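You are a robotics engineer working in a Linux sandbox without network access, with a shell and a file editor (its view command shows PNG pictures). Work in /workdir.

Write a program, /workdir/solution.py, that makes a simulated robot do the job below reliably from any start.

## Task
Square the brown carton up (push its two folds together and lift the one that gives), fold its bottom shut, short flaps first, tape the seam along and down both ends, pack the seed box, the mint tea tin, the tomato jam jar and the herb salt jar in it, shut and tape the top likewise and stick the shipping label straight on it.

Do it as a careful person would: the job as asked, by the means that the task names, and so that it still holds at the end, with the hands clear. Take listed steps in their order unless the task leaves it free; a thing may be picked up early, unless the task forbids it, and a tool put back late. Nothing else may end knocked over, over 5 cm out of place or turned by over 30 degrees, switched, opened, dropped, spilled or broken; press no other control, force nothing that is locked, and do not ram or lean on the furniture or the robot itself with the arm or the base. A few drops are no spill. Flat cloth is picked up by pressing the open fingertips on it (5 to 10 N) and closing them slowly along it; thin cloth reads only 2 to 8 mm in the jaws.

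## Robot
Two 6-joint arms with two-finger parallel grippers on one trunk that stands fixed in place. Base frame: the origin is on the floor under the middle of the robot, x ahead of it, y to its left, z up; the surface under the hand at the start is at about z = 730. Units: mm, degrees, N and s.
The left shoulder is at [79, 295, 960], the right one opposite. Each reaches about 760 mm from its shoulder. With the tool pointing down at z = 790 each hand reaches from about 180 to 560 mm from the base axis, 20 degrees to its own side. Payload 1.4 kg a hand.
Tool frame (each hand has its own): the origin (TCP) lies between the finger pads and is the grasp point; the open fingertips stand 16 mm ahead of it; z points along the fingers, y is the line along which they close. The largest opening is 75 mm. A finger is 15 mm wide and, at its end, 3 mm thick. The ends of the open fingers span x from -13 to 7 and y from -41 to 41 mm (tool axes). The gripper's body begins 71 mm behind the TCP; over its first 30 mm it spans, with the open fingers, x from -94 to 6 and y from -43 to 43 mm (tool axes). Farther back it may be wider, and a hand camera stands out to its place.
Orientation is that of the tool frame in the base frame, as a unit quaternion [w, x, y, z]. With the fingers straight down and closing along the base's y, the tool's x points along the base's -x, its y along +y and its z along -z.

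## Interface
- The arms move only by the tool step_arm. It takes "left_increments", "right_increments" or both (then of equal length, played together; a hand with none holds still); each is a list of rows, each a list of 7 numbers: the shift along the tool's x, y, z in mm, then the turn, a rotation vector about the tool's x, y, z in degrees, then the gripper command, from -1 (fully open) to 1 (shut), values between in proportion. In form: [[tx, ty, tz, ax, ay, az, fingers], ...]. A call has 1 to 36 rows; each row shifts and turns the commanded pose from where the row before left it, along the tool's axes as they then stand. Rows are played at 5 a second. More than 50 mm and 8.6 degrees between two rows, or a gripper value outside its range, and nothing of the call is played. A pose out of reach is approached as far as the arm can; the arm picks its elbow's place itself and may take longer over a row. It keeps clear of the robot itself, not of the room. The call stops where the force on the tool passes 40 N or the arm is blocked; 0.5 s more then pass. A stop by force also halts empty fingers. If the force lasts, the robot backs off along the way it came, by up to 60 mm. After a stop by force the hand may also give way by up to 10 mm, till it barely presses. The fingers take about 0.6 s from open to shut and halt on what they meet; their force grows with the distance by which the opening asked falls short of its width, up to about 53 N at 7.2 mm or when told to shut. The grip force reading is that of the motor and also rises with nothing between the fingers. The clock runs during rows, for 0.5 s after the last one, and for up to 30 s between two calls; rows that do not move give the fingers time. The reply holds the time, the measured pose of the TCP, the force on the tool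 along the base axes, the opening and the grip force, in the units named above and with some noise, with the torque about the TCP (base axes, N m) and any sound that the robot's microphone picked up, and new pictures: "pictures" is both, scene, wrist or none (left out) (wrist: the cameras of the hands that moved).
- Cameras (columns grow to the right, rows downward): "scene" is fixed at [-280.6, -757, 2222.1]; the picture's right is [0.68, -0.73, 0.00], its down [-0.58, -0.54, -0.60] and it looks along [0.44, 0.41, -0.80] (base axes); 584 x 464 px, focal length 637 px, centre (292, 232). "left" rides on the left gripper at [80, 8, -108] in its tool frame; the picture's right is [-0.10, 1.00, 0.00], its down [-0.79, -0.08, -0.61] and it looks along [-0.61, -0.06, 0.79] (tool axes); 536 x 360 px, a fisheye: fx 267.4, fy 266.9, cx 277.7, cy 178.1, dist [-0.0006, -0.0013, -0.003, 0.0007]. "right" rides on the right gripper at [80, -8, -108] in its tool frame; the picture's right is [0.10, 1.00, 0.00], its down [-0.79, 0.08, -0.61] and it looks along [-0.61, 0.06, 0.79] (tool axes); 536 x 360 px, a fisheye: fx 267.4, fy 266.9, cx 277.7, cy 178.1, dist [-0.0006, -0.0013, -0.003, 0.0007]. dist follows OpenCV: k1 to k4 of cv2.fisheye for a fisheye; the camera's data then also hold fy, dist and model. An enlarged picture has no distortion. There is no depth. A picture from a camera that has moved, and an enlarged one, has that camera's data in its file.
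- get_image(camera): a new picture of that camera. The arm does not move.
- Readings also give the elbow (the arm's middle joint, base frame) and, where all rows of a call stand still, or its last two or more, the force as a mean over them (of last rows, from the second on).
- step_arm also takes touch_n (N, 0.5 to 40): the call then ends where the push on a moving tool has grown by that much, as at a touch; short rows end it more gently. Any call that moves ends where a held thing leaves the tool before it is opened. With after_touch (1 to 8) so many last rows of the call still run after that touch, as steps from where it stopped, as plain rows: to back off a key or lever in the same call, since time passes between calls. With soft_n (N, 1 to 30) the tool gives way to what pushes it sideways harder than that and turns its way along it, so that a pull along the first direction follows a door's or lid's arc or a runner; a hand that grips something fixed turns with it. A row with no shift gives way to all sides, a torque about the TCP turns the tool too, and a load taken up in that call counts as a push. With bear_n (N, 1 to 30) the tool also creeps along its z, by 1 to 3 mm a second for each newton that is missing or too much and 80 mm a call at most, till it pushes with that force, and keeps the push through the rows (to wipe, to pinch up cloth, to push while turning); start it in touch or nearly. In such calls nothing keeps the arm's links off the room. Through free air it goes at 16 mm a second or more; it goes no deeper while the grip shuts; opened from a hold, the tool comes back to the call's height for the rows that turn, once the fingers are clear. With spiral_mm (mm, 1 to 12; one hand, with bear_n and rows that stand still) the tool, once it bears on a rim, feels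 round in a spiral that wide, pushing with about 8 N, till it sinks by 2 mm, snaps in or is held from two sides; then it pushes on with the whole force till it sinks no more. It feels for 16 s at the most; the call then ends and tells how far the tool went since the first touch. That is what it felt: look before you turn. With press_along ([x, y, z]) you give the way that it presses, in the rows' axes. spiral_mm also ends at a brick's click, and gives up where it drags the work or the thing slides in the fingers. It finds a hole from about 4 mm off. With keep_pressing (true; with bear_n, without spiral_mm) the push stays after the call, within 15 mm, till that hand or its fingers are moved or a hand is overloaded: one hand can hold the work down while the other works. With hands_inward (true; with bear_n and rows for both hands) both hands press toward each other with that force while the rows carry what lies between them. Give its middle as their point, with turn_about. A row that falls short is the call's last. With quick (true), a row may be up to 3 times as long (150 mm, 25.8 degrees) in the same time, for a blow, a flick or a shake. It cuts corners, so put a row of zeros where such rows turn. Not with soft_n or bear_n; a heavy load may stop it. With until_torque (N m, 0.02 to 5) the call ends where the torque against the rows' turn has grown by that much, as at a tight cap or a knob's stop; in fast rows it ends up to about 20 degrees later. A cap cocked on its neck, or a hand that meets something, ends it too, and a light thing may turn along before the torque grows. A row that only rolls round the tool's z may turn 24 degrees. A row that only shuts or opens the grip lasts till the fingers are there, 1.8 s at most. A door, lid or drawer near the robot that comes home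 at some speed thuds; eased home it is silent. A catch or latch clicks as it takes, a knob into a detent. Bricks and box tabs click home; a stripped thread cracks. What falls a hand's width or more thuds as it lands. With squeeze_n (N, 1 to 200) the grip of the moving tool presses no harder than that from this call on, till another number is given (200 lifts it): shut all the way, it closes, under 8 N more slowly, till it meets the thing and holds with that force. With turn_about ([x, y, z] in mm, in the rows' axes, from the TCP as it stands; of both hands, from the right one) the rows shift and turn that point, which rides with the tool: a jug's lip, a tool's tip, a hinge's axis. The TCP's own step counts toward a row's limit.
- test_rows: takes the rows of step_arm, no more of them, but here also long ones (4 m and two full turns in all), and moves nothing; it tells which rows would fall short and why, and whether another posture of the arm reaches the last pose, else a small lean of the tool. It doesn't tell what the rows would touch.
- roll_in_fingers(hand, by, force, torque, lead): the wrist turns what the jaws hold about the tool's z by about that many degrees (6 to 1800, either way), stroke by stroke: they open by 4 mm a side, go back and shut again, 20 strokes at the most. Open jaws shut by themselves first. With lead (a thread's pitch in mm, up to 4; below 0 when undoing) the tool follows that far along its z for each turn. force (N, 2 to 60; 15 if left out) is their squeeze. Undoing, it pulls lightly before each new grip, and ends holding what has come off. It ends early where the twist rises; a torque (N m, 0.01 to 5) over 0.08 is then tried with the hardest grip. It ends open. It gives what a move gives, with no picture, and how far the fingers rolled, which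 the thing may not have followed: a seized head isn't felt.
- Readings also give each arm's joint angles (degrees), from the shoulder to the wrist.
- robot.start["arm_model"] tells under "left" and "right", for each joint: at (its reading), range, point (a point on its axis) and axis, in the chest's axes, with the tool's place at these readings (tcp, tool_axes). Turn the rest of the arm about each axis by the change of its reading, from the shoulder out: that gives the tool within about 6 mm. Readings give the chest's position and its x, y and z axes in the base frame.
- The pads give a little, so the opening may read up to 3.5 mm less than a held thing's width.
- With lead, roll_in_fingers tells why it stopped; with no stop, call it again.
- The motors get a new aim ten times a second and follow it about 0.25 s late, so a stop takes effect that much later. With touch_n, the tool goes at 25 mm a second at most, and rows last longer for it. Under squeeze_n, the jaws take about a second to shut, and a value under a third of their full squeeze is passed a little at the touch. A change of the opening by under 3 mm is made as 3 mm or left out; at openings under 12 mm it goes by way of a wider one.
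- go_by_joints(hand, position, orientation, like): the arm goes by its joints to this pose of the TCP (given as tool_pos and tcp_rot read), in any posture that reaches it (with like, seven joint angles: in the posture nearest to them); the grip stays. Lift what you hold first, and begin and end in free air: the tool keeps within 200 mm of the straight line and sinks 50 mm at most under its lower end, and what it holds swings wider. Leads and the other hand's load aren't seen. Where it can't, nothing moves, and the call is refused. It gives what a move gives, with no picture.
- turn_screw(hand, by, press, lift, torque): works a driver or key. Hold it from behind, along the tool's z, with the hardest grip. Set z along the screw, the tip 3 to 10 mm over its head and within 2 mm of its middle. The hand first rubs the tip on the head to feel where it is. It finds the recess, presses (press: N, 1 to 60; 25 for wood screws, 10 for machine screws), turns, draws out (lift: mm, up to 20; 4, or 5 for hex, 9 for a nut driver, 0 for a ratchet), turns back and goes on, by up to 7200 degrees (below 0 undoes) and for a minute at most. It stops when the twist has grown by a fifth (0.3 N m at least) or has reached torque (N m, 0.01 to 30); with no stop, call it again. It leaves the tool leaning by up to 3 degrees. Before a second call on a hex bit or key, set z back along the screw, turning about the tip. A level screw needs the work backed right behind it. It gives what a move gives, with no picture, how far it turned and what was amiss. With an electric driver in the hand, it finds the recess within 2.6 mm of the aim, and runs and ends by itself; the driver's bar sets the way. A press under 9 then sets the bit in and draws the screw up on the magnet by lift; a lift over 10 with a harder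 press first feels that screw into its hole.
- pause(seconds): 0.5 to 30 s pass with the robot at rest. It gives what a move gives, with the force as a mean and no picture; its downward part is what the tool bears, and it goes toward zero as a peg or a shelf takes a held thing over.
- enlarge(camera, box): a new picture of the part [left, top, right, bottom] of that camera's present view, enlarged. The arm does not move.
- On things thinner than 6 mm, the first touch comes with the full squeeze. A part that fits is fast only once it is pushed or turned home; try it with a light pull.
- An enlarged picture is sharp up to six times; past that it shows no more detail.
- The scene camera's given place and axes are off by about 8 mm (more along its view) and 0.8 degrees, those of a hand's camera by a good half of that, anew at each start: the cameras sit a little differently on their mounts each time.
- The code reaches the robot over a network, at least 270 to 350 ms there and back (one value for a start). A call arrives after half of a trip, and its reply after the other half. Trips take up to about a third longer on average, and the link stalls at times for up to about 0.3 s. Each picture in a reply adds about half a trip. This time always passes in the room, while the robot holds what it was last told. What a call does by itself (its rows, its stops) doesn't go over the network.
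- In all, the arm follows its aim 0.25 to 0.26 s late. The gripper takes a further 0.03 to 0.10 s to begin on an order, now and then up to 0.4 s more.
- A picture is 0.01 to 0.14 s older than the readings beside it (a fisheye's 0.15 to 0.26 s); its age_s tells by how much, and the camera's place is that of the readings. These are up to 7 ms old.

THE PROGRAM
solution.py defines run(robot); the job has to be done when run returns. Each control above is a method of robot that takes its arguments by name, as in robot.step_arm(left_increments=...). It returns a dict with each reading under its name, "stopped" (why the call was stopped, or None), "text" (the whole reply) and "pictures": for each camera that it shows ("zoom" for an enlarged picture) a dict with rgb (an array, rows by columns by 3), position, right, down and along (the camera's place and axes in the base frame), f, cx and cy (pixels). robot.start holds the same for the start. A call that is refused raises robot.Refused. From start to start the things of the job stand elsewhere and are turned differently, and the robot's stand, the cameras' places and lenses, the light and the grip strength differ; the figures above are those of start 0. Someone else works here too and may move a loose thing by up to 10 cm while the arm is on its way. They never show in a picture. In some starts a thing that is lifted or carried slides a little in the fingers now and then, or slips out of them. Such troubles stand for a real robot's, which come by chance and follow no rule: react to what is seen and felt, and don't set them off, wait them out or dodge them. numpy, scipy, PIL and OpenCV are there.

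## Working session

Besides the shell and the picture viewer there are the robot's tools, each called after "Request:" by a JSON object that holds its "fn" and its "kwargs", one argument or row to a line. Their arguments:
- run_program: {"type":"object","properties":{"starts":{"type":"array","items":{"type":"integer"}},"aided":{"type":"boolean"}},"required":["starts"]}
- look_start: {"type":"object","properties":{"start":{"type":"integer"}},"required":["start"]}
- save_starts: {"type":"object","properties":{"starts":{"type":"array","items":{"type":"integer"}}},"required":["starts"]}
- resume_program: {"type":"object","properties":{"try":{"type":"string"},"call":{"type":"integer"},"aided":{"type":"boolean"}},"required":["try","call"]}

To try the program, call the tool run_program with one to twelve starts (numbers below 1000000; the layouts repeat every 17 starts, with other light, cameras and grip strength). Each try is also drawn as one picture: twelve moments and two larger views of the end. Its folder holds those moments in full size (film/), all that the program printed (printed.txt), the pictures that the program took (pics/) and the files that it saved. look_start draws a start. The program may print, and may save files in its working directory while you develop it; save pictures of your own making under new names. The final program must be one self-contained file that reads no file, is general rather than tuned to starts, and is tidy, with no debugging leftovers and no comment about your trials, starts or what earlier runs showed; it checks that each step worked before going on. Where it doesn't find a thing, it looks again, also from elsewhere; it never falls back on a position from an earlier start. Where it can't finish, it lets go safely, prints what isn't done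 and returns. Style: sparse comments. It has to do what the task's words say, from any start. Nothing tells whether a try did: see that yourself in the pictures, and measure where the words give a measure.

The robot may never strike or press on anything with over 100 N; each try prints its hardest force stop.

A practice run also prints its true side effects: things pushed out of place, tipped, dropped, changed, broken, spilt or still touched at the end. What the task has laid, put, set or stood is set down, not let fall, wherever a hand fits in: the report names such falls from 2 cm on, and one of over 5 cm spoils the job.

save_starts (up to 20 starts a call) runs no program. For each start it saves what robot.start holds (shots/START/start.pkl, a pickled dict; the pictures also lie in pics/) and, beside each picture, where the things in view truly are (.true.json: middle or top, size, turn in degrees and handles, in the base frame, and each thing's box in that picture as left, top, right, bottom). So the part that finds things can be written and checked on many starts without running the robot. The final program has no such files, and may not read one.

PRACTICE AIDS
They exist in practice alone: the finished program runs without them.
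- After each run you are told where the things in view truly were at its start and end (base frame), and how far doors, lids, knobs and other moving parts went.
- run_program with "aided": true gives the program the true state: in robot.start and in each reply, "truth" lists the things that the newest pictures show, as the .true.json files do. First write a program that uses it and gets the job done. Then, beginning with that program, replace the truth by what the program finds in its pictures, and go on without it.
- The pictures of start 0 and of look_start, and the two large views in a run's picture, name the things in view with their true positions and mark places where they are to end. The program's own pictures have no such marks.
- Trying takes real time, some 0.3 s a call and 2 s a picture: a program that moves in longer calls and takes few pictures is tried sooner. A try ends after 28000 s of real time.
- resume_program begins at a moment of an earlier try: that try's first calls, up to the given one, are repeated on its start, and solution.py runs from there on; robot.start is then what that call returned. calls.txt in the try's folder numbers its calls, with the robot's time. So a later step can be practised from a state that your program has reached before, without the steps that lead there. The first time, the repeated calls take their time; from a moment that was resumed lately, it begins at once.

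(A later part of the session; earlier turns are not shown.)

```bash
cd /workdir; cat src/c_vision.py src/d_shapes.py src/e_look.py; cat dev/off.py /tmp/c3.py dev/wrap.py dev/build.sh
```

```text
# ---------------------------------------------------------------- pictures

# Hue (degrees), saturation and brightness, once the table is made white.
COLOURS = {
    'plain': ((-180, 180), (0, 0.24), (0.33, 9)),
    'card': ((14, 44), (0.27, 1), (0.1, 9)),
    'yellow': ((36, 70), (0.3, 1), (0.2, 9)),
    'gold': ((32, 70), (0.25, 1), (0.12, 9)),
    'red': ((-25, 14), (0.4, 1), (0.1, 9)),
    'green': ((58, 150), (0.25, 1), (0.1, 9)),
    'blue': ((-170, -110), (0.3, 1), (0.08, 9)),
    'tape': ((14, 42), (0.6, 1), (0.15, 9)),
    'dark': ((-180, 180), (0, 1), (0, 0.3)),
    'white': ((-180, 180), (0, 0.24), (0.6, 9)),
}


class View:
    """One picture with its camera; a hand's camera follows the calibration of its arm."""

    def __init__(self, picture, arm=None, robot_balls=()):
        self.T = pose(picture['position'], axes(np.asarray(picture['along']), np.asarray(picture['right'])))
        self.f, self.centre = vec(picture['f'], picture.get('fy', picture['f'])), vec(picture['cx'], picture['cy']) - 0.5
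        self.lens = np.r_[picture['dist'][::-1], 1] if picture.get('model') == 'fisheye' else None
        self.arm, self.rgb, self.maps = arm, np.asarray(picture['rgb'], np.float32), {}
        if arm:
            self.q = arm.solve(self.T @ inv(arm.mount))[0]
            self.follow()
        self.seen = self.unhidden(robot_balls)
        self.balance()

    def follow(self):
        self.T = self.arm.true(self.q) @ shifted(self.arm.mount, self.arm.lens)

    def project(self, points):
        q = apply(inv(self.T), points)
        if self.lens is None:
            return q[..., :2] / np.maximum(q[..., 2:], 1e-3) * self.f + self.centre
        r = np.maximum(np.linalg.norm(q[..., :2], axis=-1, keepdims=True), 1e-9)
        angle = np.minimum(np.arctan2(r, q[..., 2:]), 1.6)
        return q[..., :2] / r * angle * np.polyval(self.lens, angle ** 2) * self.f + self.centre

    def on_level(self, pixels, z):
        m = (pixels - self.centre) / self.f
        r = angle = np.maximum(np.linalg.norm(m, axis=-1, keepdims=True), 1e-9)
        if self.lens is None:
            angle = np.arctan(r)
        else:
            for _ in range(3):
                angle = r / np.polyval(self.lens, angle ** 2)
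        ray = np.concatenate([m / r * np.sin(angle), np.cos(angle)], -1) @ self.T[:3, :3].T
        return self.T[:3, 3] + ray * (z - self.T[2, 3]) / np.minimum(ray[..., 2:], -1e-3)

    def unhidden(self, balls):
        height, width = self.rgb.shape[:2]
        seen = np.ones((height, width), np.float32)
        if self.lens is not None:
            v, u = np.mgrid[:height, :width]
            seen[(np.hypot(u - self.centre[0], v - self.centre[1]) > self.f[0] * 0.98)] = 0
        for ball in balls:
            away = np.linalg.norm(ball[:3] - self.T[:3, 3])
            if away > 2 * ball[3] and (ball[:3] - self.T[:3, 3]) @ self.T[:3, 2] > 0.1 * away:
                radius = self.f[0] * np.arcsin(ball[3] / away) * 1.15 + 3
                cv2.circle(seen, self.project(ball[:3]).astype(int).tolist(), int(radius), 0, -1)
        return seen

    def balance(self):
        v, u = np.mgrid[:self.rgb.shape[0]:4, :self.rgb.shape[1]:4]
        spot, colour = self.on_level(np.stack([u, v], -1), TABLE), self.rgb[::4, ::4]
        table = (abs(spot[..., 0] - 550) < 350) & (abs(spot[..., 1] + 150) < 550) & (self.seen[::4, ::4] > 0)
        colour = colour[table] if table.sum() > 200 else colour.reshape(-1, 3)
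        least = colour.min(1)
        white = np.median(colour[least >= 0.85 * np.percentile(least, 97)], 0)
        self.image = cv2.GaussianBlur(self.rgb, (0, 0), 0.6) / np.maximum(white, 1)
        self.hsv = cv2.cvtColor(self.image.astype(np.float32), cv2.COLOR_RGB2HSV)
        self.hsv[..., 0] = wrap(self.hsv[..., 0])

    def map(self, colour):
        """1 where the picture has one of the named colours."""
        if colour not in self.maps:
            found = [cv2.inRange(self.hsv, *map(tuple, np.transpose(COLOURS[c]).astype(float))) for c in colour.split()]
            self.maps[colour] = (np.max(found, 0) > 0) * self.seen
        return self.maps[colour]

    @staticmethod
    def sample(image, pixels):
        flat = pixels.reshape(-1, 2).astype(np.float32)
        padded = np.resize(flat, (len(flat) // 1000 + 1, 1000, 2))
        values = cv2.remap(image, padded, None, cv2.INTER_LINEAR).reshape(-1, *image.shape[2:])
        return values[:len(flat)].reshape(*pixels.shape[:-1], *image.shape[2:])

    def shows(self, colour, points):
        pixels = self.project(points)
        return self.sample(self.map(colour), pixels), self.sample(self.seen, pixels)


def share(views, colour, points):
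    """For each point, the share of the views that see it in which it has the colour; nan if none does."""
    hits, seen = np.sum([v.shows(colour, points) for v in views], 0)
    return np.where(seen > 0.5, hits / np.maximum(seen, 0.5), np.nan)


def contour(parts, view, step):
    """Points on the outline of the parts as the view sees it: part index, point in that part, outward direction."""
    eye, found = view.T[:3, 3], []
    for index, part in enumerate(parts):
        normals, offsets = part.planes()
        facing, n = normals @ eye > offsets, len(part.outline)
        low, high = (np.c_[part.outline, np.full(n, z)] for z in (part.z0, part.z1))
        local_eye, middle = apply(inv(part.T), eye), (low + high).mean(0) / 2
        for i in range(n):
            j = (i + 1) % n
            for a, b, neighbour in ((low[i], low[j], n), (high[i], high[j], n + 1), (low[j], high[j], j)):
                length = np.linalg.norm(b - a)
                if facing[i] != facing[neighbour] and length > 4:
                    out = unit(np.cross(b - a, a - local_eye))
                    out = part.T[:3, :3] @ out * np.sign(out @ (a - middle))
                    count = int(length / step) + 1
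                    found += [(index, *(a + (b - a) * (k + 0.5) / count), *out) for k in range(count)]
    found = np.array(found).reshape(-1, 7)
    index, local, out = found[:, 0].astype(int), found[:, 1:4], found[:, 4:]
    points = points_on(parts, index, local)
    beside = points + out * np.linalg.norm(points - eye, axis=1, keepdims=True) * 3 / view.f[0]
    keep = view.sample(view.seen, view.project(beside)) * view.sample(view.seen, view.project(2 * points - beside)) > 0.9
    for part in parts:
        keep &= ~part.blocks(eye, eye + 4 * (beside - eye))
    return index[keep], local[keep], out[keep]


def points_on(parts, index, local):
    T = np.array([p.T for p in parts])[index]
    return np.einsum('nij,nj->ni', T[:, :3, :3], local) + T[:, :3, 3]


class Edges:
    """Where a view shows the outline of the parts, sought up to so many mm to either side."""

    def __init__(self, parts, view, reach, step, around='plain'):
        self.view = view
        index, local, out = contour(parts, view, step)
        points = points_on(parts, index, local)
        pixels = view.project(points)
        along = view.project(points + np.cross(out, unit(points - view.T[:3, 3]))) - pixels
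        normal = unit(along[:, ::-1] * (-1, 1))
        scale = ((view.project(points + out) - pixels) * normal).sum(1)
        normal, scale = normal * np.sign(scale)[:, None], abs(scale)
        limit = np.maximum(reach * scale, 3)
        s = np.arange(-int(limit.max(initial=3)) - 4, int(limit.max(initial=3)) + 4.1, 0.5)
        line = pixels[:, None] + s[:, None] * normal[:, None]
        inside, colours = np.zeros(line.shape[:2]), np.array([parts[i].colour for i in index])
        for colour in set(colours):
            inside[colours == colour] = view.sample(view.map(colour), line[colours == colour])
        outside = view.sample(view.map(around), line)
        window = lambda a, shifts: sum(a[:, 8 + k:len(s) - 8 + k] for k in shifts) / len(shifts)
        score = window(inside, range(-6, -1)) * window(outside, range(2, 7)) * (abs(s[8:-8]) <= limit[:, None])
        good = score.max(1, initial=0) > 0.6
        at = s[8:-8][(np.where(score > 0.6, score - 0.3 * abs(s[8:-8]) / limit[:, None], -9)).argmax(1)]
        for _ in range(2):
            across = view.sample(view.image, pixels[:, None] + (at[:, None] + np.arange(-3.5, 3.6, 0.5))[..., None] * normal[:, None])
            inner, outer = across[:, :3].mean(1, keepdims=True), across[:, -3:].mean(1, keepdims=True)
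            mix = ((across[:, 3:-3] - outer) * (inner - outer)).sum(2) / np.maximum(((inner - outer) ** 2).sum(2), 1e-4)
            at = at + mix.clip(0, 1).sum(1) * 0.5 - 2.25
        self.tried = len(index)
        self.index, self.local, self.normal, self.scale = index[good], local[good], normal[good], scale[good]
        self.pixels = (pixels + at[:, None] * normal)[good]

    def errors(self, parts):
        return ((self.view.project(points_on(parts, self.index, self.local)) - self.pixels) * self.normal).sum(1)


Fit = namedtuple('Fit', 'values quality points')


def fit(shape, guess, views, slack, reach=(25, 12, 5), step=10, around='plain'):
    """Lay the outline of shape(values) on the views; quality is the share of it that they confirm."""
    guess, slack = np.array(guess, float), np.array(slack, float)
    values = guess
    for r in reach:
        edges = [Edges(shape(values), v, r, step, around) for v in views]

        def misfit(v):
            parts = shape(v)
            return np.concatenate([e.errors(parts) for e in edges] + [(v - guess) / slack])

        values = least_squares(misfit, values, loss='cauchy', f_scale=max(r / 5, 0.8), max_nfev=10).x
    close = sum((abs(e.errors(shape(values))) < 1 + 1.5 * e.scale).sum() for e in edges)
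    return Fit(values, close / max(sum(e.tried for e in edges), 1), close)


def likely_places(parts, views, xs, ys, yaws, count=3, apart=25):
    """Where (x, y, yaw) on the table the views show the parts' colours inside them and bare table around."""
    inner, corners = [], np.vstack([apply(p.T, np.c_[p.outline, np.full(len(p.outline), p.z0)]) for p in parts])
    for p in parts:
        middle = p.outline.mean(0)
        spots = [middle + k * (c - middle) for c in p.outline[::max(len(p.outline) // 4, 1)] for k in (0.3, 0.8)]
        inner.append((p.colour, apply(p.T, np.c_[spots, np.resize(np.linspace(p.z0, p.z1, 5)[1:4], len(spots))])))
    hull = cv2.convexHull(corners[:, :2].astype(np.float32))[:, 0]
    ring = [a + t * (b - a) for a, b in zip(hull, np.roll(hull, -1, 0)) for t in np.arange(0, 1, 40 / np.linalg.norm(b - a))]
    ring = np.c_[ring + unit(ring - hull.mean(0)) * 14, np.zeros(len(ring))][::max(len(ring) // 16, 1)]
    spots = np.array([(x, y, TABLE) for x in xs for y in ys])
    found = []
    for yaw in yaws:
        mean = lambda colour, points: np.nan_to_num(share(views, colour, spots[:, None] + points @ rot(Z, yaw).T), nan=0.4).mean(1)
        score = np.mean([mean(*i) for i in inner], 0) + 0.5 * mean('plain', ring)
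        found += [(score[i], *spots[i, :2], yaw) for i in np.argsort(-score)[:40]]
    places = []
    for _, *place in sorted(found, reverse=True):
        if len(places) < count and all(np.linalg.norm(np.subtract(place, p)) > apart for p in places):
            places.append(vec(*place))
    return places


# ---------------------------------------------------------------- calibration

def measure_lens(arm, views):
    """The camera's true place on the hand, from where its pictures show the open fingertips."""
    tips, found = np.array([(7, -39, 16), (7, 39, 16)], float), []
    for view in views:
        view.T = arm.mount
        peaks = []
        for u, v in view.project(tips).astype(int):
            patch = cv2.resize(view.rgb[v - 17:v + 33, u - 17:u + 18], None, fx=4, fy=4, interpolation=cv2.INTER_CUBIC).max(2)
            dark = patch < (np.percentile(patch, 8) + np.percentile(patch[:40], 50)) / 2
            blobs = cv2.connectedComponents(dark.astype(np.uint8))[1]
            rows, columns = np.nonzero(blobs == np.bincount(blobs[-1], dark[-1]).argmax())
            if rows.min() > 8:
                peaks.append((vec(columns[rows < rows.min() + 8].mean(), rows.min()) + 0.5) / 4 - 17.5 + (u, v))
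        if len(peaks) == 2:
            result = least_squares(lambda d: (view.project(tips - d) - peaks).ravel(), np.zeros(3))
            if abs(result.fun).max() < 1.5:
                found.append(result.x)
    arm.lens = np.median(found, 0) if found else np.zeros(3)
    for view in views:
        view.follow()


def calibrate(arms, views, shape, guess):
    """Find the errors of both arms, and the place of a thing of known shape, from the hands' views of it."""
    spread = np.repeat((3, 0.7, 1.3, 1.3, 5, 2.5), 3)
    start = np.r_[np.concatenate([arm.errors for arm in arms]), guess]

    def use(values):
        for k, arm in enumerate(arms):
            arm.set_errors(values[18 * k:18 * k + 18])
        for view in views:
            view.follow()
        return shape(values[36:])

    def misfit(values):
        parts = use(values)
        return np.concatenate([e.errors(parts) * 0.3 for e in edges] + [values[:36] / np.tile(spread, 2)])

    values = start
    for reach in (45, 25, 12, 6, 4):
        parts = use(values)
        edges = [Edges(parts, view, reach, 10) for view in views]
        values = least_squares(misfit, values, loss='soft_l1', f_scale=max(reach / 25, 0.3), max_nfev=6).x
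    parts = use(values)
    close = sum((abs(e.errors(parts)) < 2).sum() for e in edges)
    return Fit(values[36:], close / max(sum(e.tried for e in edges), 1), close)


# ---------------------------------------------------------------- the things

CARD = 3.5
HALF_WIDTH, HALF_LENGTH = 83.5, 118.5

# The flat carton, about the middle of its front wall; its folds are at y = 115 and y = -275.
FLAT = [block((-130.5, 130.5), (-42, 112), (0, 9), 'card'), block((-130.5, 130.5), (-272, -48), (0, 12), 'card'),
        block((-47, 47), (-275, 115), (0, 7), 'card')]


def at(parts):
    """The shape of parts that stand on the table at (x, y, yaw)."""
    return lambda v: placed(parts, frame(*v[:3]))


# ---------------------------------------------------------------- looking

def grid(xs, ys, z=TABLE):
    return np.array([(x, y, z) for x in xs for y in ys], float)


class Looking(Motion):
    def __init__(self, robot):
        super().__init__(robot)
        self.dice = np.random.default_rng(0)
        pictures = robot.start['pictures']
        self.blank = {}
        for h, arm in self.arms.items():
            arm.mount = inv(arm.read) @ View(pictures[h]).T
            self.blank[h] = View(pictures[h], arm, arm.balls_now())

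    def view(self, camera, picture=None):
        picture = picture or self.robot.get_image(camera=camera)['pictures'][camera]
        return View(picture, self.arms.get(camera), np.vstack([arm.balls_now() for arm in self.arms.values()]))

    def park(self, *hands):
        for h in hands:
            q = vec(-12, -12, 100, 75, 90, 0)
            if abs(self.arms[h].solve(self.arms[h].cmd)[0] - q).max() > 3:
                self.travel(h, self.arms[h].true(q))

    def viewpoints(self, hand, points, distance):
        """Free postures from which the hand's camera sees some of the points, and which it sees."""
        arm, blank, middle = self.arms[hand], self.blank[hand], points.mean(0)
        parts, other = self.obstacles(), self.arms[OTHER[hand]].balls_now()
        bearing = np.degrees(np.arctan2(*(middle - arm.base[:3, 3])[1::-1]))
        found = []
        for _ in range(1500):
            turn, tilt, roll, u, v, away = self.dice.uniform((-75, -15, -115, -0.5, -0.5, distance[0]), (75, 65, 115, 0.5, 0.1, distance[1]))
            T = pose(R=pointing(bearing + turn, tilt, roll))
            ray = (T @ arm.mount)[:3, :3] @ unit((u, v, 1))
            T = shifted(T, middle - ray * away - (T @ arm.mount)[:3, 3])
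            q, margin = arm.joints_for(T)
            if ray[2] < -0.35 and margin > 6 and self.room(hand, q, parts, other) > 35:
                blank.T = T @ arm.mount
                sees = blank.sample(blank.seen, blank.project(points)) > 0.9
                for part in parts:
                    sees &= (part.distance(points) < 0) | ~part.blocks(blank.T[:3, 3], points)
                found.append((q, sees))
                if len(found) == 120:
                    break
        return found

    def look(self, hand, points, count=1, distance=(240, 380), variety=0.15):
        """Pictures of the points from several sides."""
        arm, options = self.arms[hand], self.viewpoints(hand, points, distance)
        here, chosen, wanted = arm.solve(arm.cmd)[0], [], np.ones(len(points))

        def worth(option):
            q, sees = option
            new = min([np.linalg.norm(q - c) for c in chosen], default=0)
            return (sees * wanted).sum() / wanted.sum() + variety * new / 100 - 0.1 * np.linalg.norm(q - here) / 100 * (not chosen)

        for _ in range(min(count, len(options))):
            q, sees = max(options, key=worth)
            options = [o for o in options if o[0] is not q]
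            chosen.append(q)
            wanted *= np.where(sees, 0.6, 1)
        views = []
        while chosen:
            here = chosen.pop(int(np.argmin([abs(q - here).max() for q in chosen])))
            self.travel(hand, arm.true(here), hold=2)
            views.append(self.view(hand))
        return views

    def survey(self):
        """Find the flat carton, calibrate both arms on it and look at what stands around it."""
        views = [self.view(c, p) for c, p in self.robot.start['pictures'].items()]
        guess = likely_places(FLAT, views, range(200, 620, 15), range(-330, 80, 15), range(-40, 41, 8))[0]
        self.things['unknown'] = [block((130, 1200), (-900, 900), (TABLE, 825)), block((guess[0] + 260, 1200), (-900, 200), (TABLE, 1100))]
        C, views = frame(*guess), {}
        rim = apply(C, [(x, y, 15) for x in np.linspace(-130, 130, 5) for y in np.linspace(-275, 115, 7) if abs(x) == 130 or abs(y + 80) == 195])
        self.park('left')
        views['right'] = self.look('right', rim, 7, (250, 400), 0.5)
        views['right'] += self.look('right', grid(guess[0] + np.arange(-130, 200, 50), guess[1] - np.arange(300, 560, 50)), 2)
        self.park('right')
        views['left'] = self.look('left', rim, 7, (250, 400), 0.5)
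        views['left'] += self.look('left', grid(guess[0] + np.arange(-150, 260, 50), guess[1] + np.arange(130, 500, 50)), 3, (280, 420))
        return views, guess


import glob
exec(''.join(open(f).read() for f in sorted(glob.glob('/workdir/src/*.py'))))
import pickle,sys,time; sys.path.insert(0,'/workdir/dev')
from sheet import sheet
np.set_printoptions(precision=1,suppress=True,linewidth=170)
class R_: pass
def load(run):
    r=R_(); r.start,L=pickle.load(open(f'/workdir/runs/{run}/log.pkl','rb')); j=Looking(r); V=[]; T={t['name']:t for t in r.start.get('truth',[])}
    for n,k,rep in L:
        T.update({t['name']:t for t in rep.get('truth',[])})
        if n=='step_arm':
            j.take(rep)
            for h in SIDE:
                if h+'_increments' in k: j.arms[h].opening=(1-k[h+'_increments'][-1][6])*37.5
        elif n=='get_image':
            V.append(j.view(k['camera'],rep['pictures'][k['camera']])); V[-1].truth={t['name']:t for t in rep.get('truth',[])}
    return j,V,T
def draw(v,shapes,around='plain',scale=1):
    im=np.ascontiguousarray((v.image*210).clip(0,255).astype(np.uint8)[...,::-1]); im=cv2.resize(im,None,fx=scale,fy=scale,interpolation=cv2.INTER_CUBIC)
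    for parts in shapes:
        i,l,o=contour(parts,v,5)
        for p in v.project(points_on(parts,i,l)): cv2.circle(im,((p+.5)*scale).astype(int).tolist(),0,(0,0,255),1)
        for p in Edges(parts,v,5,10,around).pixels: cv2.circle(im,((p+.5)*scale).astype(int).tolist(),1,(0,255,0),-1)
    return im
exec(open('/workdir/dev/off.py').read())
for s in (4,2,6,10,13,15):
    j,V,T=load(f'060_start{s}'); t=time.time()
    for a in j.arms.values(): measure_lens(a,[v for v in V if v.arm is a])
    g=likely_places(FLAT,V,range(200,620,15),range(-330,80,15),range(-40,41,8))[0]
    f=calibrate([j.left,j.right],V,at(FLAT),g); c=T['brown carton']
    E=[Edges(at(FLAT)(f.values),v,4,10) for v in V]; e=np.concatenate([x.errors(at(FLAT)(f.values)) for x in E])
    print(s,g,f.values,c['centre'][:2],c['yaw']+90,'q %.2f n %d mad %.2f bias %.2f t %.1f'%(f.quality,f.points,1.48*np.median(abs(e)),np.median(e),time.time()-t))
    for a in j.arms.values(): print('   ',a.name[0],a.lens,a.errors)
    pickle.dump({h:(a.errors,a.lens) for h,a in j.arms.items()},open(f'/tmp/cal{s}.pkl','wb'))
    if s==6: sheet([draw(v,[at(FLAT)(f.values)]) for v in V],'/workdir/dev/v/a.png',5,0.65)

# ---- development wrapper
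import pickle, time, sys, copy, traceback
np.set_printoptions(precision=1, suppress=True, linewidth=170)
class Log:
    def __init__(s, robot):
        s.r, s.start, s.Refused, s.L, s.truth = robot, robot.start, robot.Refused, [], {}
        s.note(robot.start)
    def note(s, r):
        for t in r.get('truth', []): s.truth[t['name']] = {**t, 'n': len(s.L)}
    def __getattr__(s, n):
        def f(**k):
            r = getattr(s.r, n)(**k); s.L.append((n, k, r)); s.note(r); return r
        return f
# build.sh [extra.py]: development build; 'final' builds the clean program
cd /workdir
if [ "$1" = final ]; then cat src/*.py > solution.py; else cat src/*.py dev/wrap.py $1 > solution.py; fi
python3 -m pyflakes solution.py 2>/dev/null | grep -v "redefinition\|imported but" ; python3 -c "import ast;ast.parse(open('solution.py').read())"
```

```bash
cd /workdir; cat dev/exp.py; cat dev/bot0.py | head -150
```

```text
import pickle
np.set_printoptions(precision=1,suppress=True,linewidth=150)
DOWN=aim(-Z,-X)
def truth(b,cam='scene',tag='',zoom=None):
    r=b.robot.get_image(camera=cam) if zoom is None else b.robot.enlarge(camera=cam,box=zoom)
    T={t['name'].replace('brown carton','c').replace(' flap','').replace(' ','_'):t for t in r['truth']}
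    b.T=getattr(b,'T',{}); b.T.update(T)
    s=''
    for n,t in T.items():
        if n=='c' or 'gun' in n or 'label' in n and 'ship' in n and getattr(b,'lab',0): s+=f" {n}:{t['centre']},y{t['yaw']},t{t['tilt']}"
        elif 'now' in t: s+=f" {n[2]}{n.split('_')[2][0]}={t['now']:.0f}"
    print(tag,s)
    return r
class Log:
    def __init__(s,robot): s.r=robot; s.start=robot.start; s.Refused=robot.Refused; s.L=[]; s.b=None
    def __getattr__(s,n):
        def f(**k):
            r=getattr(s.r,n)(**k); s.L.append((n,{**{h:T.copy() for h,T in s.b.cmd.items()},'grip':dict(s.b.grip)},r)); return r
        return f
def run(robot):
    g=Log(robot); b=g.b=Bot(g)
    if robot.start['clock']>0:
        e=min((l for l in pickle.load(open(f'/workdir/runs/{FROM}/log.pkl','rb'))[1] if 'clock' in l[2]),key=lambda l:abs(l[2]['clock']-robot.start['clock']))
        b.cmd={h:e[1][h] for h in SIDE}; b.grip=e[1].get('grip',b.grip); print('resumed',e[2]['clock'],robot.start['clock'])
    try: main(b)
    finally: pickle.dump((robot.start,g.L),open('log.pkl','wb'))
CAL={'right':([-0.18,1.44,-1.44,1.17,0.18,1.07],[8.88,6.78,-7.73],[0.15,-0.74,2.37],[7,4.3,-6.1]),'left':([0.7,0.72,-0.06,-1.73,1.27,0.66],[4.19,0.9,-3.98],[-0.52,-0.35,-1.87],[4.3,2.5,0.4])}
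KP=vec(250,400,250,20,15,9)
def handerr(h): return pose(CAL[h][1],from_rotvec(CAL[h][2]))@pose(-vec(*CAL[h][3]))
def real(h,T): return chain(h,solve_arm(h,T)[0]+CAL[h][0])[0]@handerr(h)
def want(h,T,F=None,at=None):
    q=solve_arm(h,T@inv(handerr(h)))[0]-CAL[h][0]
    if F is not None:
        F=vec(*F); M=np.zeros(3) if at is None else np.cross(T[:3,:3]@at,F)/1000
        q=q+np.degrees(jacobian(h,q).T@np.r_[F,M]/KP)
    return chain(h,q)[0]
def tipat(p,R,tip): return pose(vec(*p)-R@tip,R)
def st(b,tag='',**tips):
    print(tag,b.last['clock'],*[f"{h[0]} {apply(real(h,b.at(h)),t)} F{vec(*b.last.get(h+'_mean force',b.last[h+'_force']))} w{b.last[h+'_width']}" for h,t in tips.items()])
def cframe(b):
    c=b.T['c']; return pose((*c['centre'][:2],730),rot(Z,c['yaw']+90))
def look(b,tag='',cam='scene'):
    r=b.robot.get_image(camera=cam); T={t['name'].replace('brown carton','c').replace(' flap','').replace(' ','_'):t for t in r['truth']}; b.T={**getattr(b,'T',{}),**T}
    s=''
    for n in ('c_left_wall','c_right_wall'):
        if n in T:
            t=T[n]; b.w=t['now']; s+=f" {n[2]}w={t['now']:.0f} {vec(*t['centre']).astype(int)} ax{np.round(t['axis'],2).tolist()}"; break
    for n,t in sorted(T.items()):
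        if 'now' in t and 'wall' not in n and abs(t['now'])>1.5: s+=f" {n[2]}{n.split('_')[2][0]}={t['now']:.0f}"
    print(tag,s); return r
def sh(b,tag,**tips): print(tag,*[f"{h[0]}{apply(real(h,b.at(h)),t).round().astype(int)}F{vec(*b.last.get(h+'_mean force',b.last[h+'_force'])).round().astype(int)}" for h,t in tips.items()],end='')
def tr(b,tag='',cam='scene',box=None):
    r=b.robot.get_image(camera=cam) if box is None else b.robot.enlarge(camera=cam,box=box)
    for t in r['truth']:
        if 'gun' in t['name'] or t['name']=='brown carton': print(' ',t['name'][:3],vec(*t['centre']).astype(int),int(t['yaw']),t['tilt'],end='')
        elif 'tape' in t['name']: print(t,end='')
    print()
    return r
def extra(b):
    for l in b.last['text'].split('\n'):
        if not l.startswith(('left','right','chest','clock')): print(' TXT',l[:150],end='')

def box(b,tag='',cam='scene',zoom=None):
    r=b.robot.get_image(camera=cam) if zoom is None else b.robot.enlarge(camera=cam,box=zoom)
    T={t['name'].replace('brown carton','c').replace(' flap','').replace(' ','_'):t for t in r['truth']}; b.T={**getattr(b,'T',{}),**T}
    s=''
    for n,sg in (('c_back_wall',0),('c_right_wall',0),('c_left_wall',0)):
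        if n in T: t=T[n]; s+=f" {n[2]}w={t['now']:.0f} {vec(*t['centre']).astype(int)} ax{np.round(t['axis'],2).tolist()}"; break
    if 'c' in T: s+=f" c{vec(*T['c']['centre']).astype(int)}y{T['c']['yaw']:.0f}"
    for n,t in sorted(T.items()):
        if 'now' in t and 'wall' not in n and abs(t['now'])>1.5: s+=f" {n[2]}{n.split('_')[2][0]}={t['now']:.0f}"
    print(tag,s); return r
def frame(b,z):
    c=b.T['c']; R=rot(Z,c['yaw']+90)
    m=(vec(*c['centre'])+b.T['c_back_wall']['centre'])/2
    return pose((m[0],m[1],z),R)
def tool(az,t,roll=0):
    z=rot(Z,az)@vec(np.sin(np.radians(t)),0,-np.cos(np.radians(t)))
    return aim(z,rot(Z,az)@vec(-np.cos(np.radians(t)),0,-np.sin(np.radians(t))))@rot(Z,roll)
def short_pose(C,h,a,r=62,up=0):
    s=SIDE[h]; A=np.radians(a); t=np.interp(a,[0,60,90,135,160],[44,44,42,36,30]); r=np.interp(a,[90,135],[r,r-12])
    n=vec(0,s*np.cos(A),np.sin(A))
    R=rot(n,4 if s>0 else np.interp(a,[0,60],[12,4]))@rot(X,-s*t)@aim(-Z,s*Y)
    tip=min((vec(-8,0,16),vec(7,0,16)),key=lambda v:(R@v)@n)
    p=vec(0,s*115,up-3.5)+r*vec(0,-s*np.sin(A),np.cos(A))+3.5*n
    return want(h,tipat(apply(C,p),C[:3,:3]@R,tip))
ROL=vec(141.5,-49,0); GR=pose((-48,-17,-2),rot(Z,180)@DOWN); RG=np.array([[0,0,-1.],[0,-1,0],[-1,0,0]]).T
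def gun_at(C,y,z,phi,x=0): return C@pose((x,y,z),rot(X,phi-90)@RG)@pose(-ROL)
def want2(h,T,loads):
    q=solve_arm(h,T@inv(handerr(h)))[0]-CAL[h][0]; W=np.zeros(6)
    for F,at in loads: W+=np.r_[F,np.cross(T[:3,:3]@at,F)/1000]
    return chain(h,q+np.degrees(jacobian(h,q).T@W/KP))[0]
def gun_cmd(G,F=(0,0,0)): return want2('right',G@GR,[(vec(*F),apply(inv(GR),ROL)),(vec(0,0,4.5),apply(inv(GR),vec(10,0,0)))])
def hand_pts(w):
    P=[(x,s*y,z) for s in(1,-1) for x,y,z in((7,w/2+8,-10),(-29,w/2+8,-10),(7,w/2+23,-50),(-50,w/2+16,-35),(-95,w/2+23,-57),(6,43,-65),(-94,43,-65),(-94,43,-88),(98,19,-109),(98,19,-131))]
    return np.array(P+[(-44+32*np.cos(a),32*np.sin(a),-190) for a in np.arange(8)*np.pi/4],float)
def seg(a,b,r,n=None):
    n=n or int(np.linalg.norm(np.subtract(b,a))/25)+2
    return np.c_[np.linspace(a,b,n),np.full(n,r)]
HAND=np.vstack([seg((0,0,10),(-5,0,-20),9),seg((-15,0,-40),(-75,0,-62),26),seg((-10,22,-76),(-75,22,-76),22),seg((-10,-22,-76),(-75,-22,-76),22),seg((-44,0,-95),(-44,0,-166),32),seg((-20,0,-135),(87,0,-120),8),[[87,0,-120,17]]])
GUN=np.vstack([seg((-145,-17,0),(-20,-17,0),18),[[35,9,0,58]],seg((70,-35,0),(135,-42,0),30)])
def balls(T,B): return np.c_[apply(T,B[:,:3]),B[:,3]]
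def arm_balls(h,T):
    q,m=solve_arm(h,T); J=chain(h,q)[1]; P=[p for p,a in J]
    d=P[3]-P[2]; u=rot(J[2][1],13.76)@unit(d)
    return np.vstack([seg(P[1],P[2],40),seg(P[2],P[3]-u*215,45),seg(P[3]-u*215,P[3],38),seg(P[3],P[4],40),seg(P[4]-J[4][1]*30,P[4]+J[4][1]*30,34),balls(T,HAND)]),m
def clear(A,B): return (np.linalg.norm(A[:,None,:3]-B[None,:,:3],axis=2)-A[:,None,3]-B[None,:,3]).min()


def read_pose(r, hand):
    w, x, y, z = r[hand + '_tcp_rot']
    return pose(r[hand + '_tool_pos'], Rot.from_quat([x, y, z, w]).as_matrix())


def blend(A, B, t):
    return pose(A[:3, 3] + t * (B[:3, 3] - A[:3, 3]), A[:3, :3] @ from_rotvec(t * rotvec(A[:3, :3].T @ B[:3, :3])))


def shifted(T, d):
    return pose(T[:3, 3] + d, T[:3, :3])


def gap(A, B):
    return np.linalg.norm(A[:3, 3] - B[:3, 3]), np.linalg.norm(rotvec(A[:3, :3].T @ B[:3, :3]))


def cam_mount(hand):
    s = SIDE[hand]
    along, right = unit((-0.61, -0.06 * s, 0.79)), vec(-0.1 * s, 1, 0)
    return pose((80, 8 * s, -108), aim(along, right))


class Bot:
    def __init__(self, robot):
        self.robot, self.last = robot, robot.start
        self.cmd = {h: read_pose(robot.start, h) for h in SIDE}
        self.grip = {h: -1.0 if robot.start[h + '_width'] > 70 else 1.0 for h in SIDE}

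    def at(self, hand):
        return read_pose(self.last, hand)

    def play(self, paths, grips={}, **opts):
        n = max(len(p) for p in paths.values())
        for h, p in paths.items():
            m = min((solve_arm(h, T) for T in p), key=lambda v: v[1])
            if m[1] < 0:
                print('IK!', h, m)
        for k in range(0, n, 36):
            rows = {}
            for h, path in paths.items():
                path = (path + [path[-1]] * (n - len(path)))[k:k + 36]
                rows[h + '_increments'] = []
                for i, T in enumerate(path):
                    if h in grips:
                        self.grip[h] = grips[h][min(k + i, len(grips[h]) - 1)]
                    D = inv(self.cmd[h]) @ T
                    rows[h + '_increments'].append([*map(float, D[:3, 3]), *map(float, rotvec(D[:3, :3])), float(self.grip[h])])
                    self.cmd[h] = T
            self.last = self.robot.step_arm(**rows, **opts)
            for l in self.last['text'].split('\n'):
                if 'out of reach' in l:
                    print('REACH',l[:4],l[-75:]); h=l.split()[0]; self.cmd[h]=self.at(h)
            if self.last['stopped']:
                print('STOP', self.last['stopped'])
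                for h in paths:
                    self.cmd[h] = self.at(h)
                return False
        return True

    def move(self, mm=30, deg=7, hold=0, opts={}, **goals):
        goals = {h: g if isinstance(g, list) else [g] for h, g in goals.items()}
        paths, now = {h: [] for h in goals}, dict(self.cmd)
        for k in range(max(len(g) for g in goals.values())):
            to = {h: g[min(k, len(g) - 1)] for h, g in goals.items()}
            n = max(int(np.ceil(max(gap(now[h], T)[0] / mm, gap(now[h], T)[1] / deg, 0.01))) for h, T in to.items())
            for h, T in to.items():
                paths[h] += [blend(now[h], T, (i + 1) / n) for i in range(n)]
                now[h] = T
        return self.play({h: p + [p[-1]] * hold for h, p in paths.items()}, **opts)

    def by_joints(self, hand, T, **k):
        qa, qb = solve_arm(hand, self.cmd[hand])[0], solve_arm(hand, T)[0]
        n = int(np.ceil(max(np.abs(qb - qa).max() / 4, 1)))
        return self.move(mm=45, deg=8, **k, **{hand: [chain(hand, qa + (qb - qa) * (i + 1) / n)[0] for i in range(n)]})

    def jaws(self, hand, width, hold=3, **opts):
        self.grip[hand] = 1 - 2 * width / 75
        return self.play({hand: [self.cmd[hand]] * hold}, **opts)

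    def touch(self, hand, d, reach=30, force=6, step=3):
        d = unit(d)
        self.move(hold=2, **{hand: self.cmd[hand]})
        f0 = vec(*self.last[hand + '_mean force'])
        for k in range(int(reach / step)):
            self.move(hold=2, **{hand: shifted(self.cmd[hand], d * step)})
            f = -(vec(*self.last[hand + '_mean force']) - f0) @ d
            if f > force:
                return shifted(self.at(hand), -d * f / 9)

    def show(self, tag=''):
        r = self.last
        print(tag, r['clock'], *[f"| {h[0]} {np.round(r[h + '_tool_pos'], 1)} e{np.round(self.at(h)[:3, 3] - self.cmd[h][:3, 3], 1)} F{r[h + '_force']} w{r[h + '_width']}" for h in SIDE])


def look_pose(hand, target, dist, az, el, lean=20):
    """Tool pose whose camera sees target from dist, looking along azimuth az and el degrees down."""
    d = rot(Z, az) @ rot(Y, el) @ X
    best = None
    for spin in range(-180, 180, 10):
        R = rot(d, spin) @ aim(d, rot(Z, az) @ Y)
        C = pose(target - d * dist, R @ rot(X, -lean))
        T = C @ inv(cam_mount(hand))
        m = min(solve_arm(hand, T)[1], 12) - abs(spin) * 0.01
        if T[2, 3] > 760 and (best is None or m > best[0]):
            best = m, T
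    return best
```

```bash
cd /workdir; for r in 017 018 019 037 038 045; do echo "=== $r"; awk '/^FROM|^def main/{f=1} f' runs/${r}_start4/solution.py; done
```

```text
=== 017
def main(b):
    C=pose((410,-137,730))
    RL=lambda t: C[:3,:3]@rot(X,-t)@rot(Y,-10)@DOWN
    RR=lambda t: C[:3,:3]@rot(X,t)@rot(Y,-10)@DOWN
    tl,tr=vec(4,-3,16),vec(4,3,16)
    L=lambda y,z,t,F=None: want('left',tipat(apply(C,(0,y,z)),RL(t),tl),F,tl)
    R=lambda y,z,t,F=None: want('right',tipat(apply(C,(0,y,z)),RR(t),tr),F,tr)
    S=lambda tag='': print(tag,*[f"{h[0]} {apply(real(h,b.at(h)),t)[1:]-C[1:3,3]} {vec(*b.last.get(h+'_mean force',b.last[h+'_force']))[1:]}" for h,t in (('left',tl),('right',tr))],end='')
    def TR(): 
        r=b.robot.get_image(camera='scene'); T={t['name']:t for t in r['truth']}; b.w=[T[k]['now'] for k in ('brown carton left wall','brown carton right wall') if k in T][0]; c=T['brown carton']; print(' w',b.w,c['centre'],c['yaw'],c['tilt'])
    b.grip['left']=b.grip['right']=1
    b.move(left=L(123,100,15),right=R(-281,100,8))
    b.move(left=L(123,8,15),right=R(-281,8,8),hold=2)
    b.move(left=L(123,2,15),right=R(-281,0,8),hold=3,mm=5)
    b.move(right=R(-281,0,8,(0,0,-12)),hold=3,mm=5)
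    b.move(left=L(100,2,15),hold=3,mm=5);S();TR()
    b.move(left=L(106,2,15,(0,-10,0)),right=R(-281,0,8,(0,7,-12)),hold=3,mm=5);S();TR()
    b.move(left=[L(106,20,18,(0,-10,0.5)),L(104,45,33,(0,-10,0))],hold=3,mm=5,deg=3);S();TR()
    for F in range(20,46,3):
        b.move(left=L(104,45,33,(0,-F,-0.11*F)),right=R(-281,0,8,(0,0.7*F,-12)),mm=5,hold=3);S(F);TR()
        if b.w>6: break
    else: return
    yh=-121
    for a,c,F,u,t in ((12,0,14,33,8),(10,10,12,30,12),(5,22,10,22,20),(0,32,8,15,25),(0,45,6,15,25),(0,60,4,18,25),(0,75,3,25,25),(0,90,3,32,25)):
        A,B=np.radians(a),np.radians(c)
        b.move(left=L(yh+230*np.cos(A),230*np.sin(A)-1,u,(0,-F,0)),right=R(yh-160*np.cos(B)-3*np.sin(B),160*np.sin(B)-3-8*np.sin(B),t,(0,F,0)),mm=8,deg=3,hold=3);S((a,c));TR()
    b.move(right=shifted(b.cmd['right'],vec(0,-30,0)),mm=4,hold=3);S();TR()
    b.move(right=shifted(b.cmd['right'],vec(0,-30,0)),mm=4,hold=3);S();TR()
=== 018
FROM='017_start4'
def main(b):
    C=pose((410,-137,730))
    RL=lambda t: C[:3,:3]@rot(X,-t)@rot(Y,-10)@DOWN
    RR=lambda t: C[:3,:3]@rot(X,t)@rot(Y,-10)@DOWN
    tl,tr=vec(4,-3,16),vec(4,3,16)
    L=lambda y,z,t,F=None: want('left',tipat(apply(C,(0,y,z)),RL(t),tl),F,tl)
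    R=lambda y,z,t,F=None: want('right',tipat(apply(C,(0,y,z)),RR(t),tr),F,tr)
    S=lambda tag='': print(tag,*[f"{h[0]} {apply(real(h,b.at(h)),t)[1:]-C[1:3,3]} {vec(*b.last.get(h+'_mean force',b.last[h+'_force']))[1:]}" for h,t in (('left',tl),('right',tr))],end='')
    def TR(): 
        r=b.robot.get_image(camera='scene'); T={t['name']:t for t in r['truth']}; b.w=[T[k]['now'] for k in ('brown carton left wall','brown carton right wall') if k in T][0]; c=T.get('brown carton'); print(' w',b.w,c and (c['centre'],c['yaw'],c['tilt']))
    yh=-118
    def go(a,c,F,u,t):
        A,B=np.radians(a),np.radians(c)
        pl,pr=vec(yh+230*np.cos(A),230*np.sin(A)),vec(yh-160*np.cos(B),160*np.sin(B)); d=unit(pr-pl)
        b.move(left=L(pl[0]-3,pl[1]-3-a/5,u,(0,*d*F)),right=R(pr[0]-5,pr[1]-9,t,(0,*-d*F)),mm=8,deg=3,hold=3);S((a,c));TR()
    for v in ((0,75,6,25,15),(12,72,6,32,15),(25,70,6,38,15),(30,80,6,42,12),(33,90,6,45,10),(25,85,4,42,10),(15,85,3,42,10),(8,82,2,40,10),(0,82,1,36,10),(0,75,0,36,10),(0,60,0,36,10),(0,45,0,36,10)): go(*v)
=== 019
FROM='018_start4'
def main(b):
    C=pose((410,-137,730))
    RL=lambda t: C[:3,:3]@rot(X,-t)@rot(Y,-10)@DOWN
    RR=lambda t: C[:3,:3]@rot(X,t)@rot(Y,-10)@DOWN
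    tl,tr=vec(4,-3,16),vec(4,3,16)
    L=lambda y,z,t,F=None: want('left',tipat(apply(C,(0,y,z)),RL(t),tl),F,tl)
    R=lambda y,z,t,F=None: want('right',tipat(apply(C,(0,y,z)),RR(t),tr),F,tr)
    yh=-118
    def go(a,c,F,u,t,show=1):
        A,B=np.radians(a),np.radians(c)
        pl,pr=vec(yh+230*np.cos(A),230*np.sin(A)),vec(yh-160*np.cos(B),160*np.sin(B)); d=unit(pr-pl)
        b.move(left=L(pl[0]-3,pl[1]-3-a/5,u,(0,*d*F)),right=R(pr[0]-5,pr[1]-9,t,(0,*-d*F)),mm=8,deg=3,hold=3*show)
        if show: sh(b,(a,c),left=tl,right=tr);look(b)
    go(35,98,5,50,10);go(36,105,5,52,10)
    for v in ((33,90,4,48,10),(25,85,4,42,10),(15,85,3,42,10),(6,85,2,40,10)): go(*v,0)
    go(0,82,0,36,10);go(0,65,0,36,10)
    b.move(left=L(150,120,36),right=R(-230,200,10));look(b)
=== 037
FROM='019_start4'
def main(b):
    psi=np.radians(60); z=vec(np.cos(psi),-np.sin(psi),0); R0=aim(z,np.cross(Z,z)); y0=-165.5
    def T(th,xp,t=None,back=0,up=0):
        t=np.clip(th,28,80) if t is None else t
        H=vec(xp,y0+25,730+up)+rot(Y,th)@(-181,0,165.25)
        return want('left',pose(H+rot(Y,t)@(vec(-66,0,0)-z*back),rot(Y,t)@R0))
    A=lambda back,up=0: want('left',pose(vec(291,y0+25,895+up)-rot(Y,28)@z*back,rot(Y,28)@R0))
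    b.grip['left']=-1
    b.move(right=want('right',pose((330,-420,960),DOWN)),left=shifted(b.cmd['left'],vec(-40,60,80)))
    b.by_joints('left',A(70,80))
    b.move(left=[A(70),A(0)],mm=15,hold=3)
    b.play({'left':[blend(A(0),T(0,538.5),k/4) for k in (0,1,2,3,4,4,4)]},grips={'left':[-.6,-.2,.2,.6,1]});
    b.move(left=[T(10,538),T(20,535),T(30,525,up=8),T(40,490,45,up=15),T(50,440,60,up=18),T(60,390,72,up=22),T(70,347,80,up=25)],mm=20,hold=1)
    b.move(left=[T(72,347,80,up=6)],mm=8,hold=2);sh(b,72,left=vec(0,0,0));box(b)
    b.jaws('left',24,hold=4)
    b.move(left=[T(80,347,up=3),T(90,347,up=3)],mm=10,hold=1)
    b.jaws('left',45,hold=3)
    b.move(left=T(90,347,back=60,up=20),mm=15,hold=0);box(b)
    C=frame(b,907.5); print(C[:3,3])
    def P(h,a,r=62,up=0):
        s=SIDE[h]; A=np.radians(a); t=np.interp(a,[0,60,90,135],[46,44,40,34])
        n=vec(0,s*np.cos(A),np.sin(A))
        R=rot(n,4)@rot(X,-s*t)@aim(-Z,s*Y)
        tip=min((vec(-8,0,16),vec(7,0,16)),key=lambda v:(R@v)@n)
        p=vec(0,s*115,up)+r*vec(0,-s*np.sin(A),np.cos(A))+3.5*n
        return want(h,tipat(apply(C,p),C[:3,:3]@R,tip))
    def go(*A,hold=2,**k): b.move(mm=10,deg=5,hold=hold,**{h:[P(h,a,**k) for a in A] for h in SIDE})
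    b.grip['left']=b.grip['right']=1-2*40/75
    tip=vec(0,0,16)
    b.move(left=shifted(b.cmd['left'],vec(-20,60,20)))
    b.by_joints('left',P('left',-25,up=40));b.by_joints('right',P('right',-25,up=40))
    go(-20)
    for a in ((0,15,30),(45,60),(75,90)): go(*a);sh(b,a[-1],left=tip,right=tip);box(b)
    go(70,45,20,0,hold=0);box(b,'rel')
=== 038
FROM='037_start4'
def main(b):
    box(b)
    C=frame(b,907.5); print(C[:3,3])
    def P(h,a,r=62,up=0):
        s=SIDE[h]; A=np.radians(a); t=np.interp(a,[0,60,90,135],[44,44,40,34])
        n=vec(0,s*np.cos(A),np.sin(A))
        R=rot(n,4 if s>0 else np.interp(a,[0,60],[12,4]))@rot(X,-s*t)@aim(-Z,s*Y)
        tip=min((vec(-8,0,16),vec(7,0,16)),key=lambda v:(R@v)@n)
        p=vec(0,s*115,up)+r*vec(0,-s*np.sin(A),np.cos(A))+3.5*n
        return want(h,tipat(apply(C,p),C[:3,:3]@R,tip))
    def go(*A,hold=2,**k): b.move(mm=10,deg=5,hold=hold,**{h:[P(h,a,**k) for a in A] for h in SIDE})
    b.grip['left']=b.grip['right']=1-2*40/75
    tip=vec(-8,0,16)
    b.move(left=shifted(b.cmd['left'],vec(-20,60,20)))
    b.by_joints('left',P('left',-25,up=30));b.by_joints('right',P('right',-20,up=10))
    go(-15);sh(b,'',left=tip,right=tip)
    for a in ((0,15),(30,),(45,60),(75,90)): go(*a);sh(b,a[-1],left=tip,right=tip);box(b)
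    go(70,45,20,0,hold=0);box(b,'rel')
=== 045
FROM='038_start4'
def main(b):
    box(b)
    C=frame(b,911); C7=C.copy(); C[:3,:3]=rot(Z,5); tip=vec(4,0,16)
    def go(*A,hold=2,**k): b.move(mm=12,deg=5,hold=hold,**{h:[short_pose(C,h,a,**k) for a in A] for h in SIDE})
    def s(tag): sh(b,tag,left=tip,right=tip);box(b,zoom=[150,60,420,330])
    go(30,60,90,115,hold=0);go(80,50,hold=0)
    C=C7
    b.grip['left']=-0.6; b.grip['right']=1
    def K(a,back=0,F=None,r=47):
        R=C[:3,:3]@rot(Y,-a)@tool(-90,75)
        p=apply(C,vec(80,80,0)+rot(Y,-a)@vec(1.75,0,r))
        return want('left',shifted(tipat(p,R,vec(7,0,16)),-R[:,2]*back),F)
    def Q(a,r=58,up=0,F=None,y=48):
        p=vec(-80,y,up)+rot(Y,a)@vec(-3.5,0,r); c=vec(7,-22,16)
        return want('left',tipat(apply(C,p),C[:3,:3]@tool(-90,58),c),F,c)
    def I(z,t=39,F=None):
        return want('right',tipat(apply(C,(-24,0,z)),C[:3,:3]@tool(88,t,180),vec(-52,0,-22)),F,vec(-52,0,-22))
    def J(z,F=None): return want('right',tipat(apply(C,(28,-15,z)),C[:3,:3]@tool(88,29,180),vec(-8,0,16)),F,vec(-8,0,16))
    b.move(left=shifted(b.cmd['left'],vec(0,60,60)),right=tipat(apply(C,(0,-110,115)),tool(72,42),tip))
    b.move(left=K(-4,70))
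    b.by_joints('right',I(110))
    b.move(left=K(-4),right=I(50),mm=15,hold=1)
    b.jaws('left',0,hold=4)
    b.move(right=I(-8),left=K(0),mm=10,hold=2)
    b.move(left=[K(a) for a in (10,20,30,45)],mm=8,deg=5,hold=1);s(45)
    b.move(right=[I(40),I(85)],mm=15,hold=0)
    b.move(left=[K(a) for a in (55,65,78)],right=[I(85),J(70),J(50)],mm=15,deg=5,hold=1)
    b.move(right=J(13),mm=8,hold=2);s('over')
    b.jaws('left',14,hold=3)
    b.move(left=K(78,60),mm=15)
    b.grip['left']=1-2*44/75
    b.move(right=[J(3.5),J(3.5,(-3,0,-24))],left=[K(78,80),shifted(K(40,80),vec(-60,0,50))],hold=0)
    b.move(left=[Q(-10,up=60,y=120),Q(-10,up=50)],hold=0)
    b.move(left=Q(-10),mm=12,hold=2);s('pin')
    b.move(left=[Q(0)]+[Q(a,F=(6,0,-3)) for a in (10,20)],mm=8,hold=2);s('f20')
    b.move(left=[Q(a,F=(4,0,-5)) for a in (30,45)]+[Q(a,F=(2,0,-6)) for a in (60,75)]+[Q(90,F=(0,0,-12)),Q(90,F=(0,0,-25))],mm=8,hold=2);s('f90')
    b.move(right=J(60),hold=1);s('free')
```

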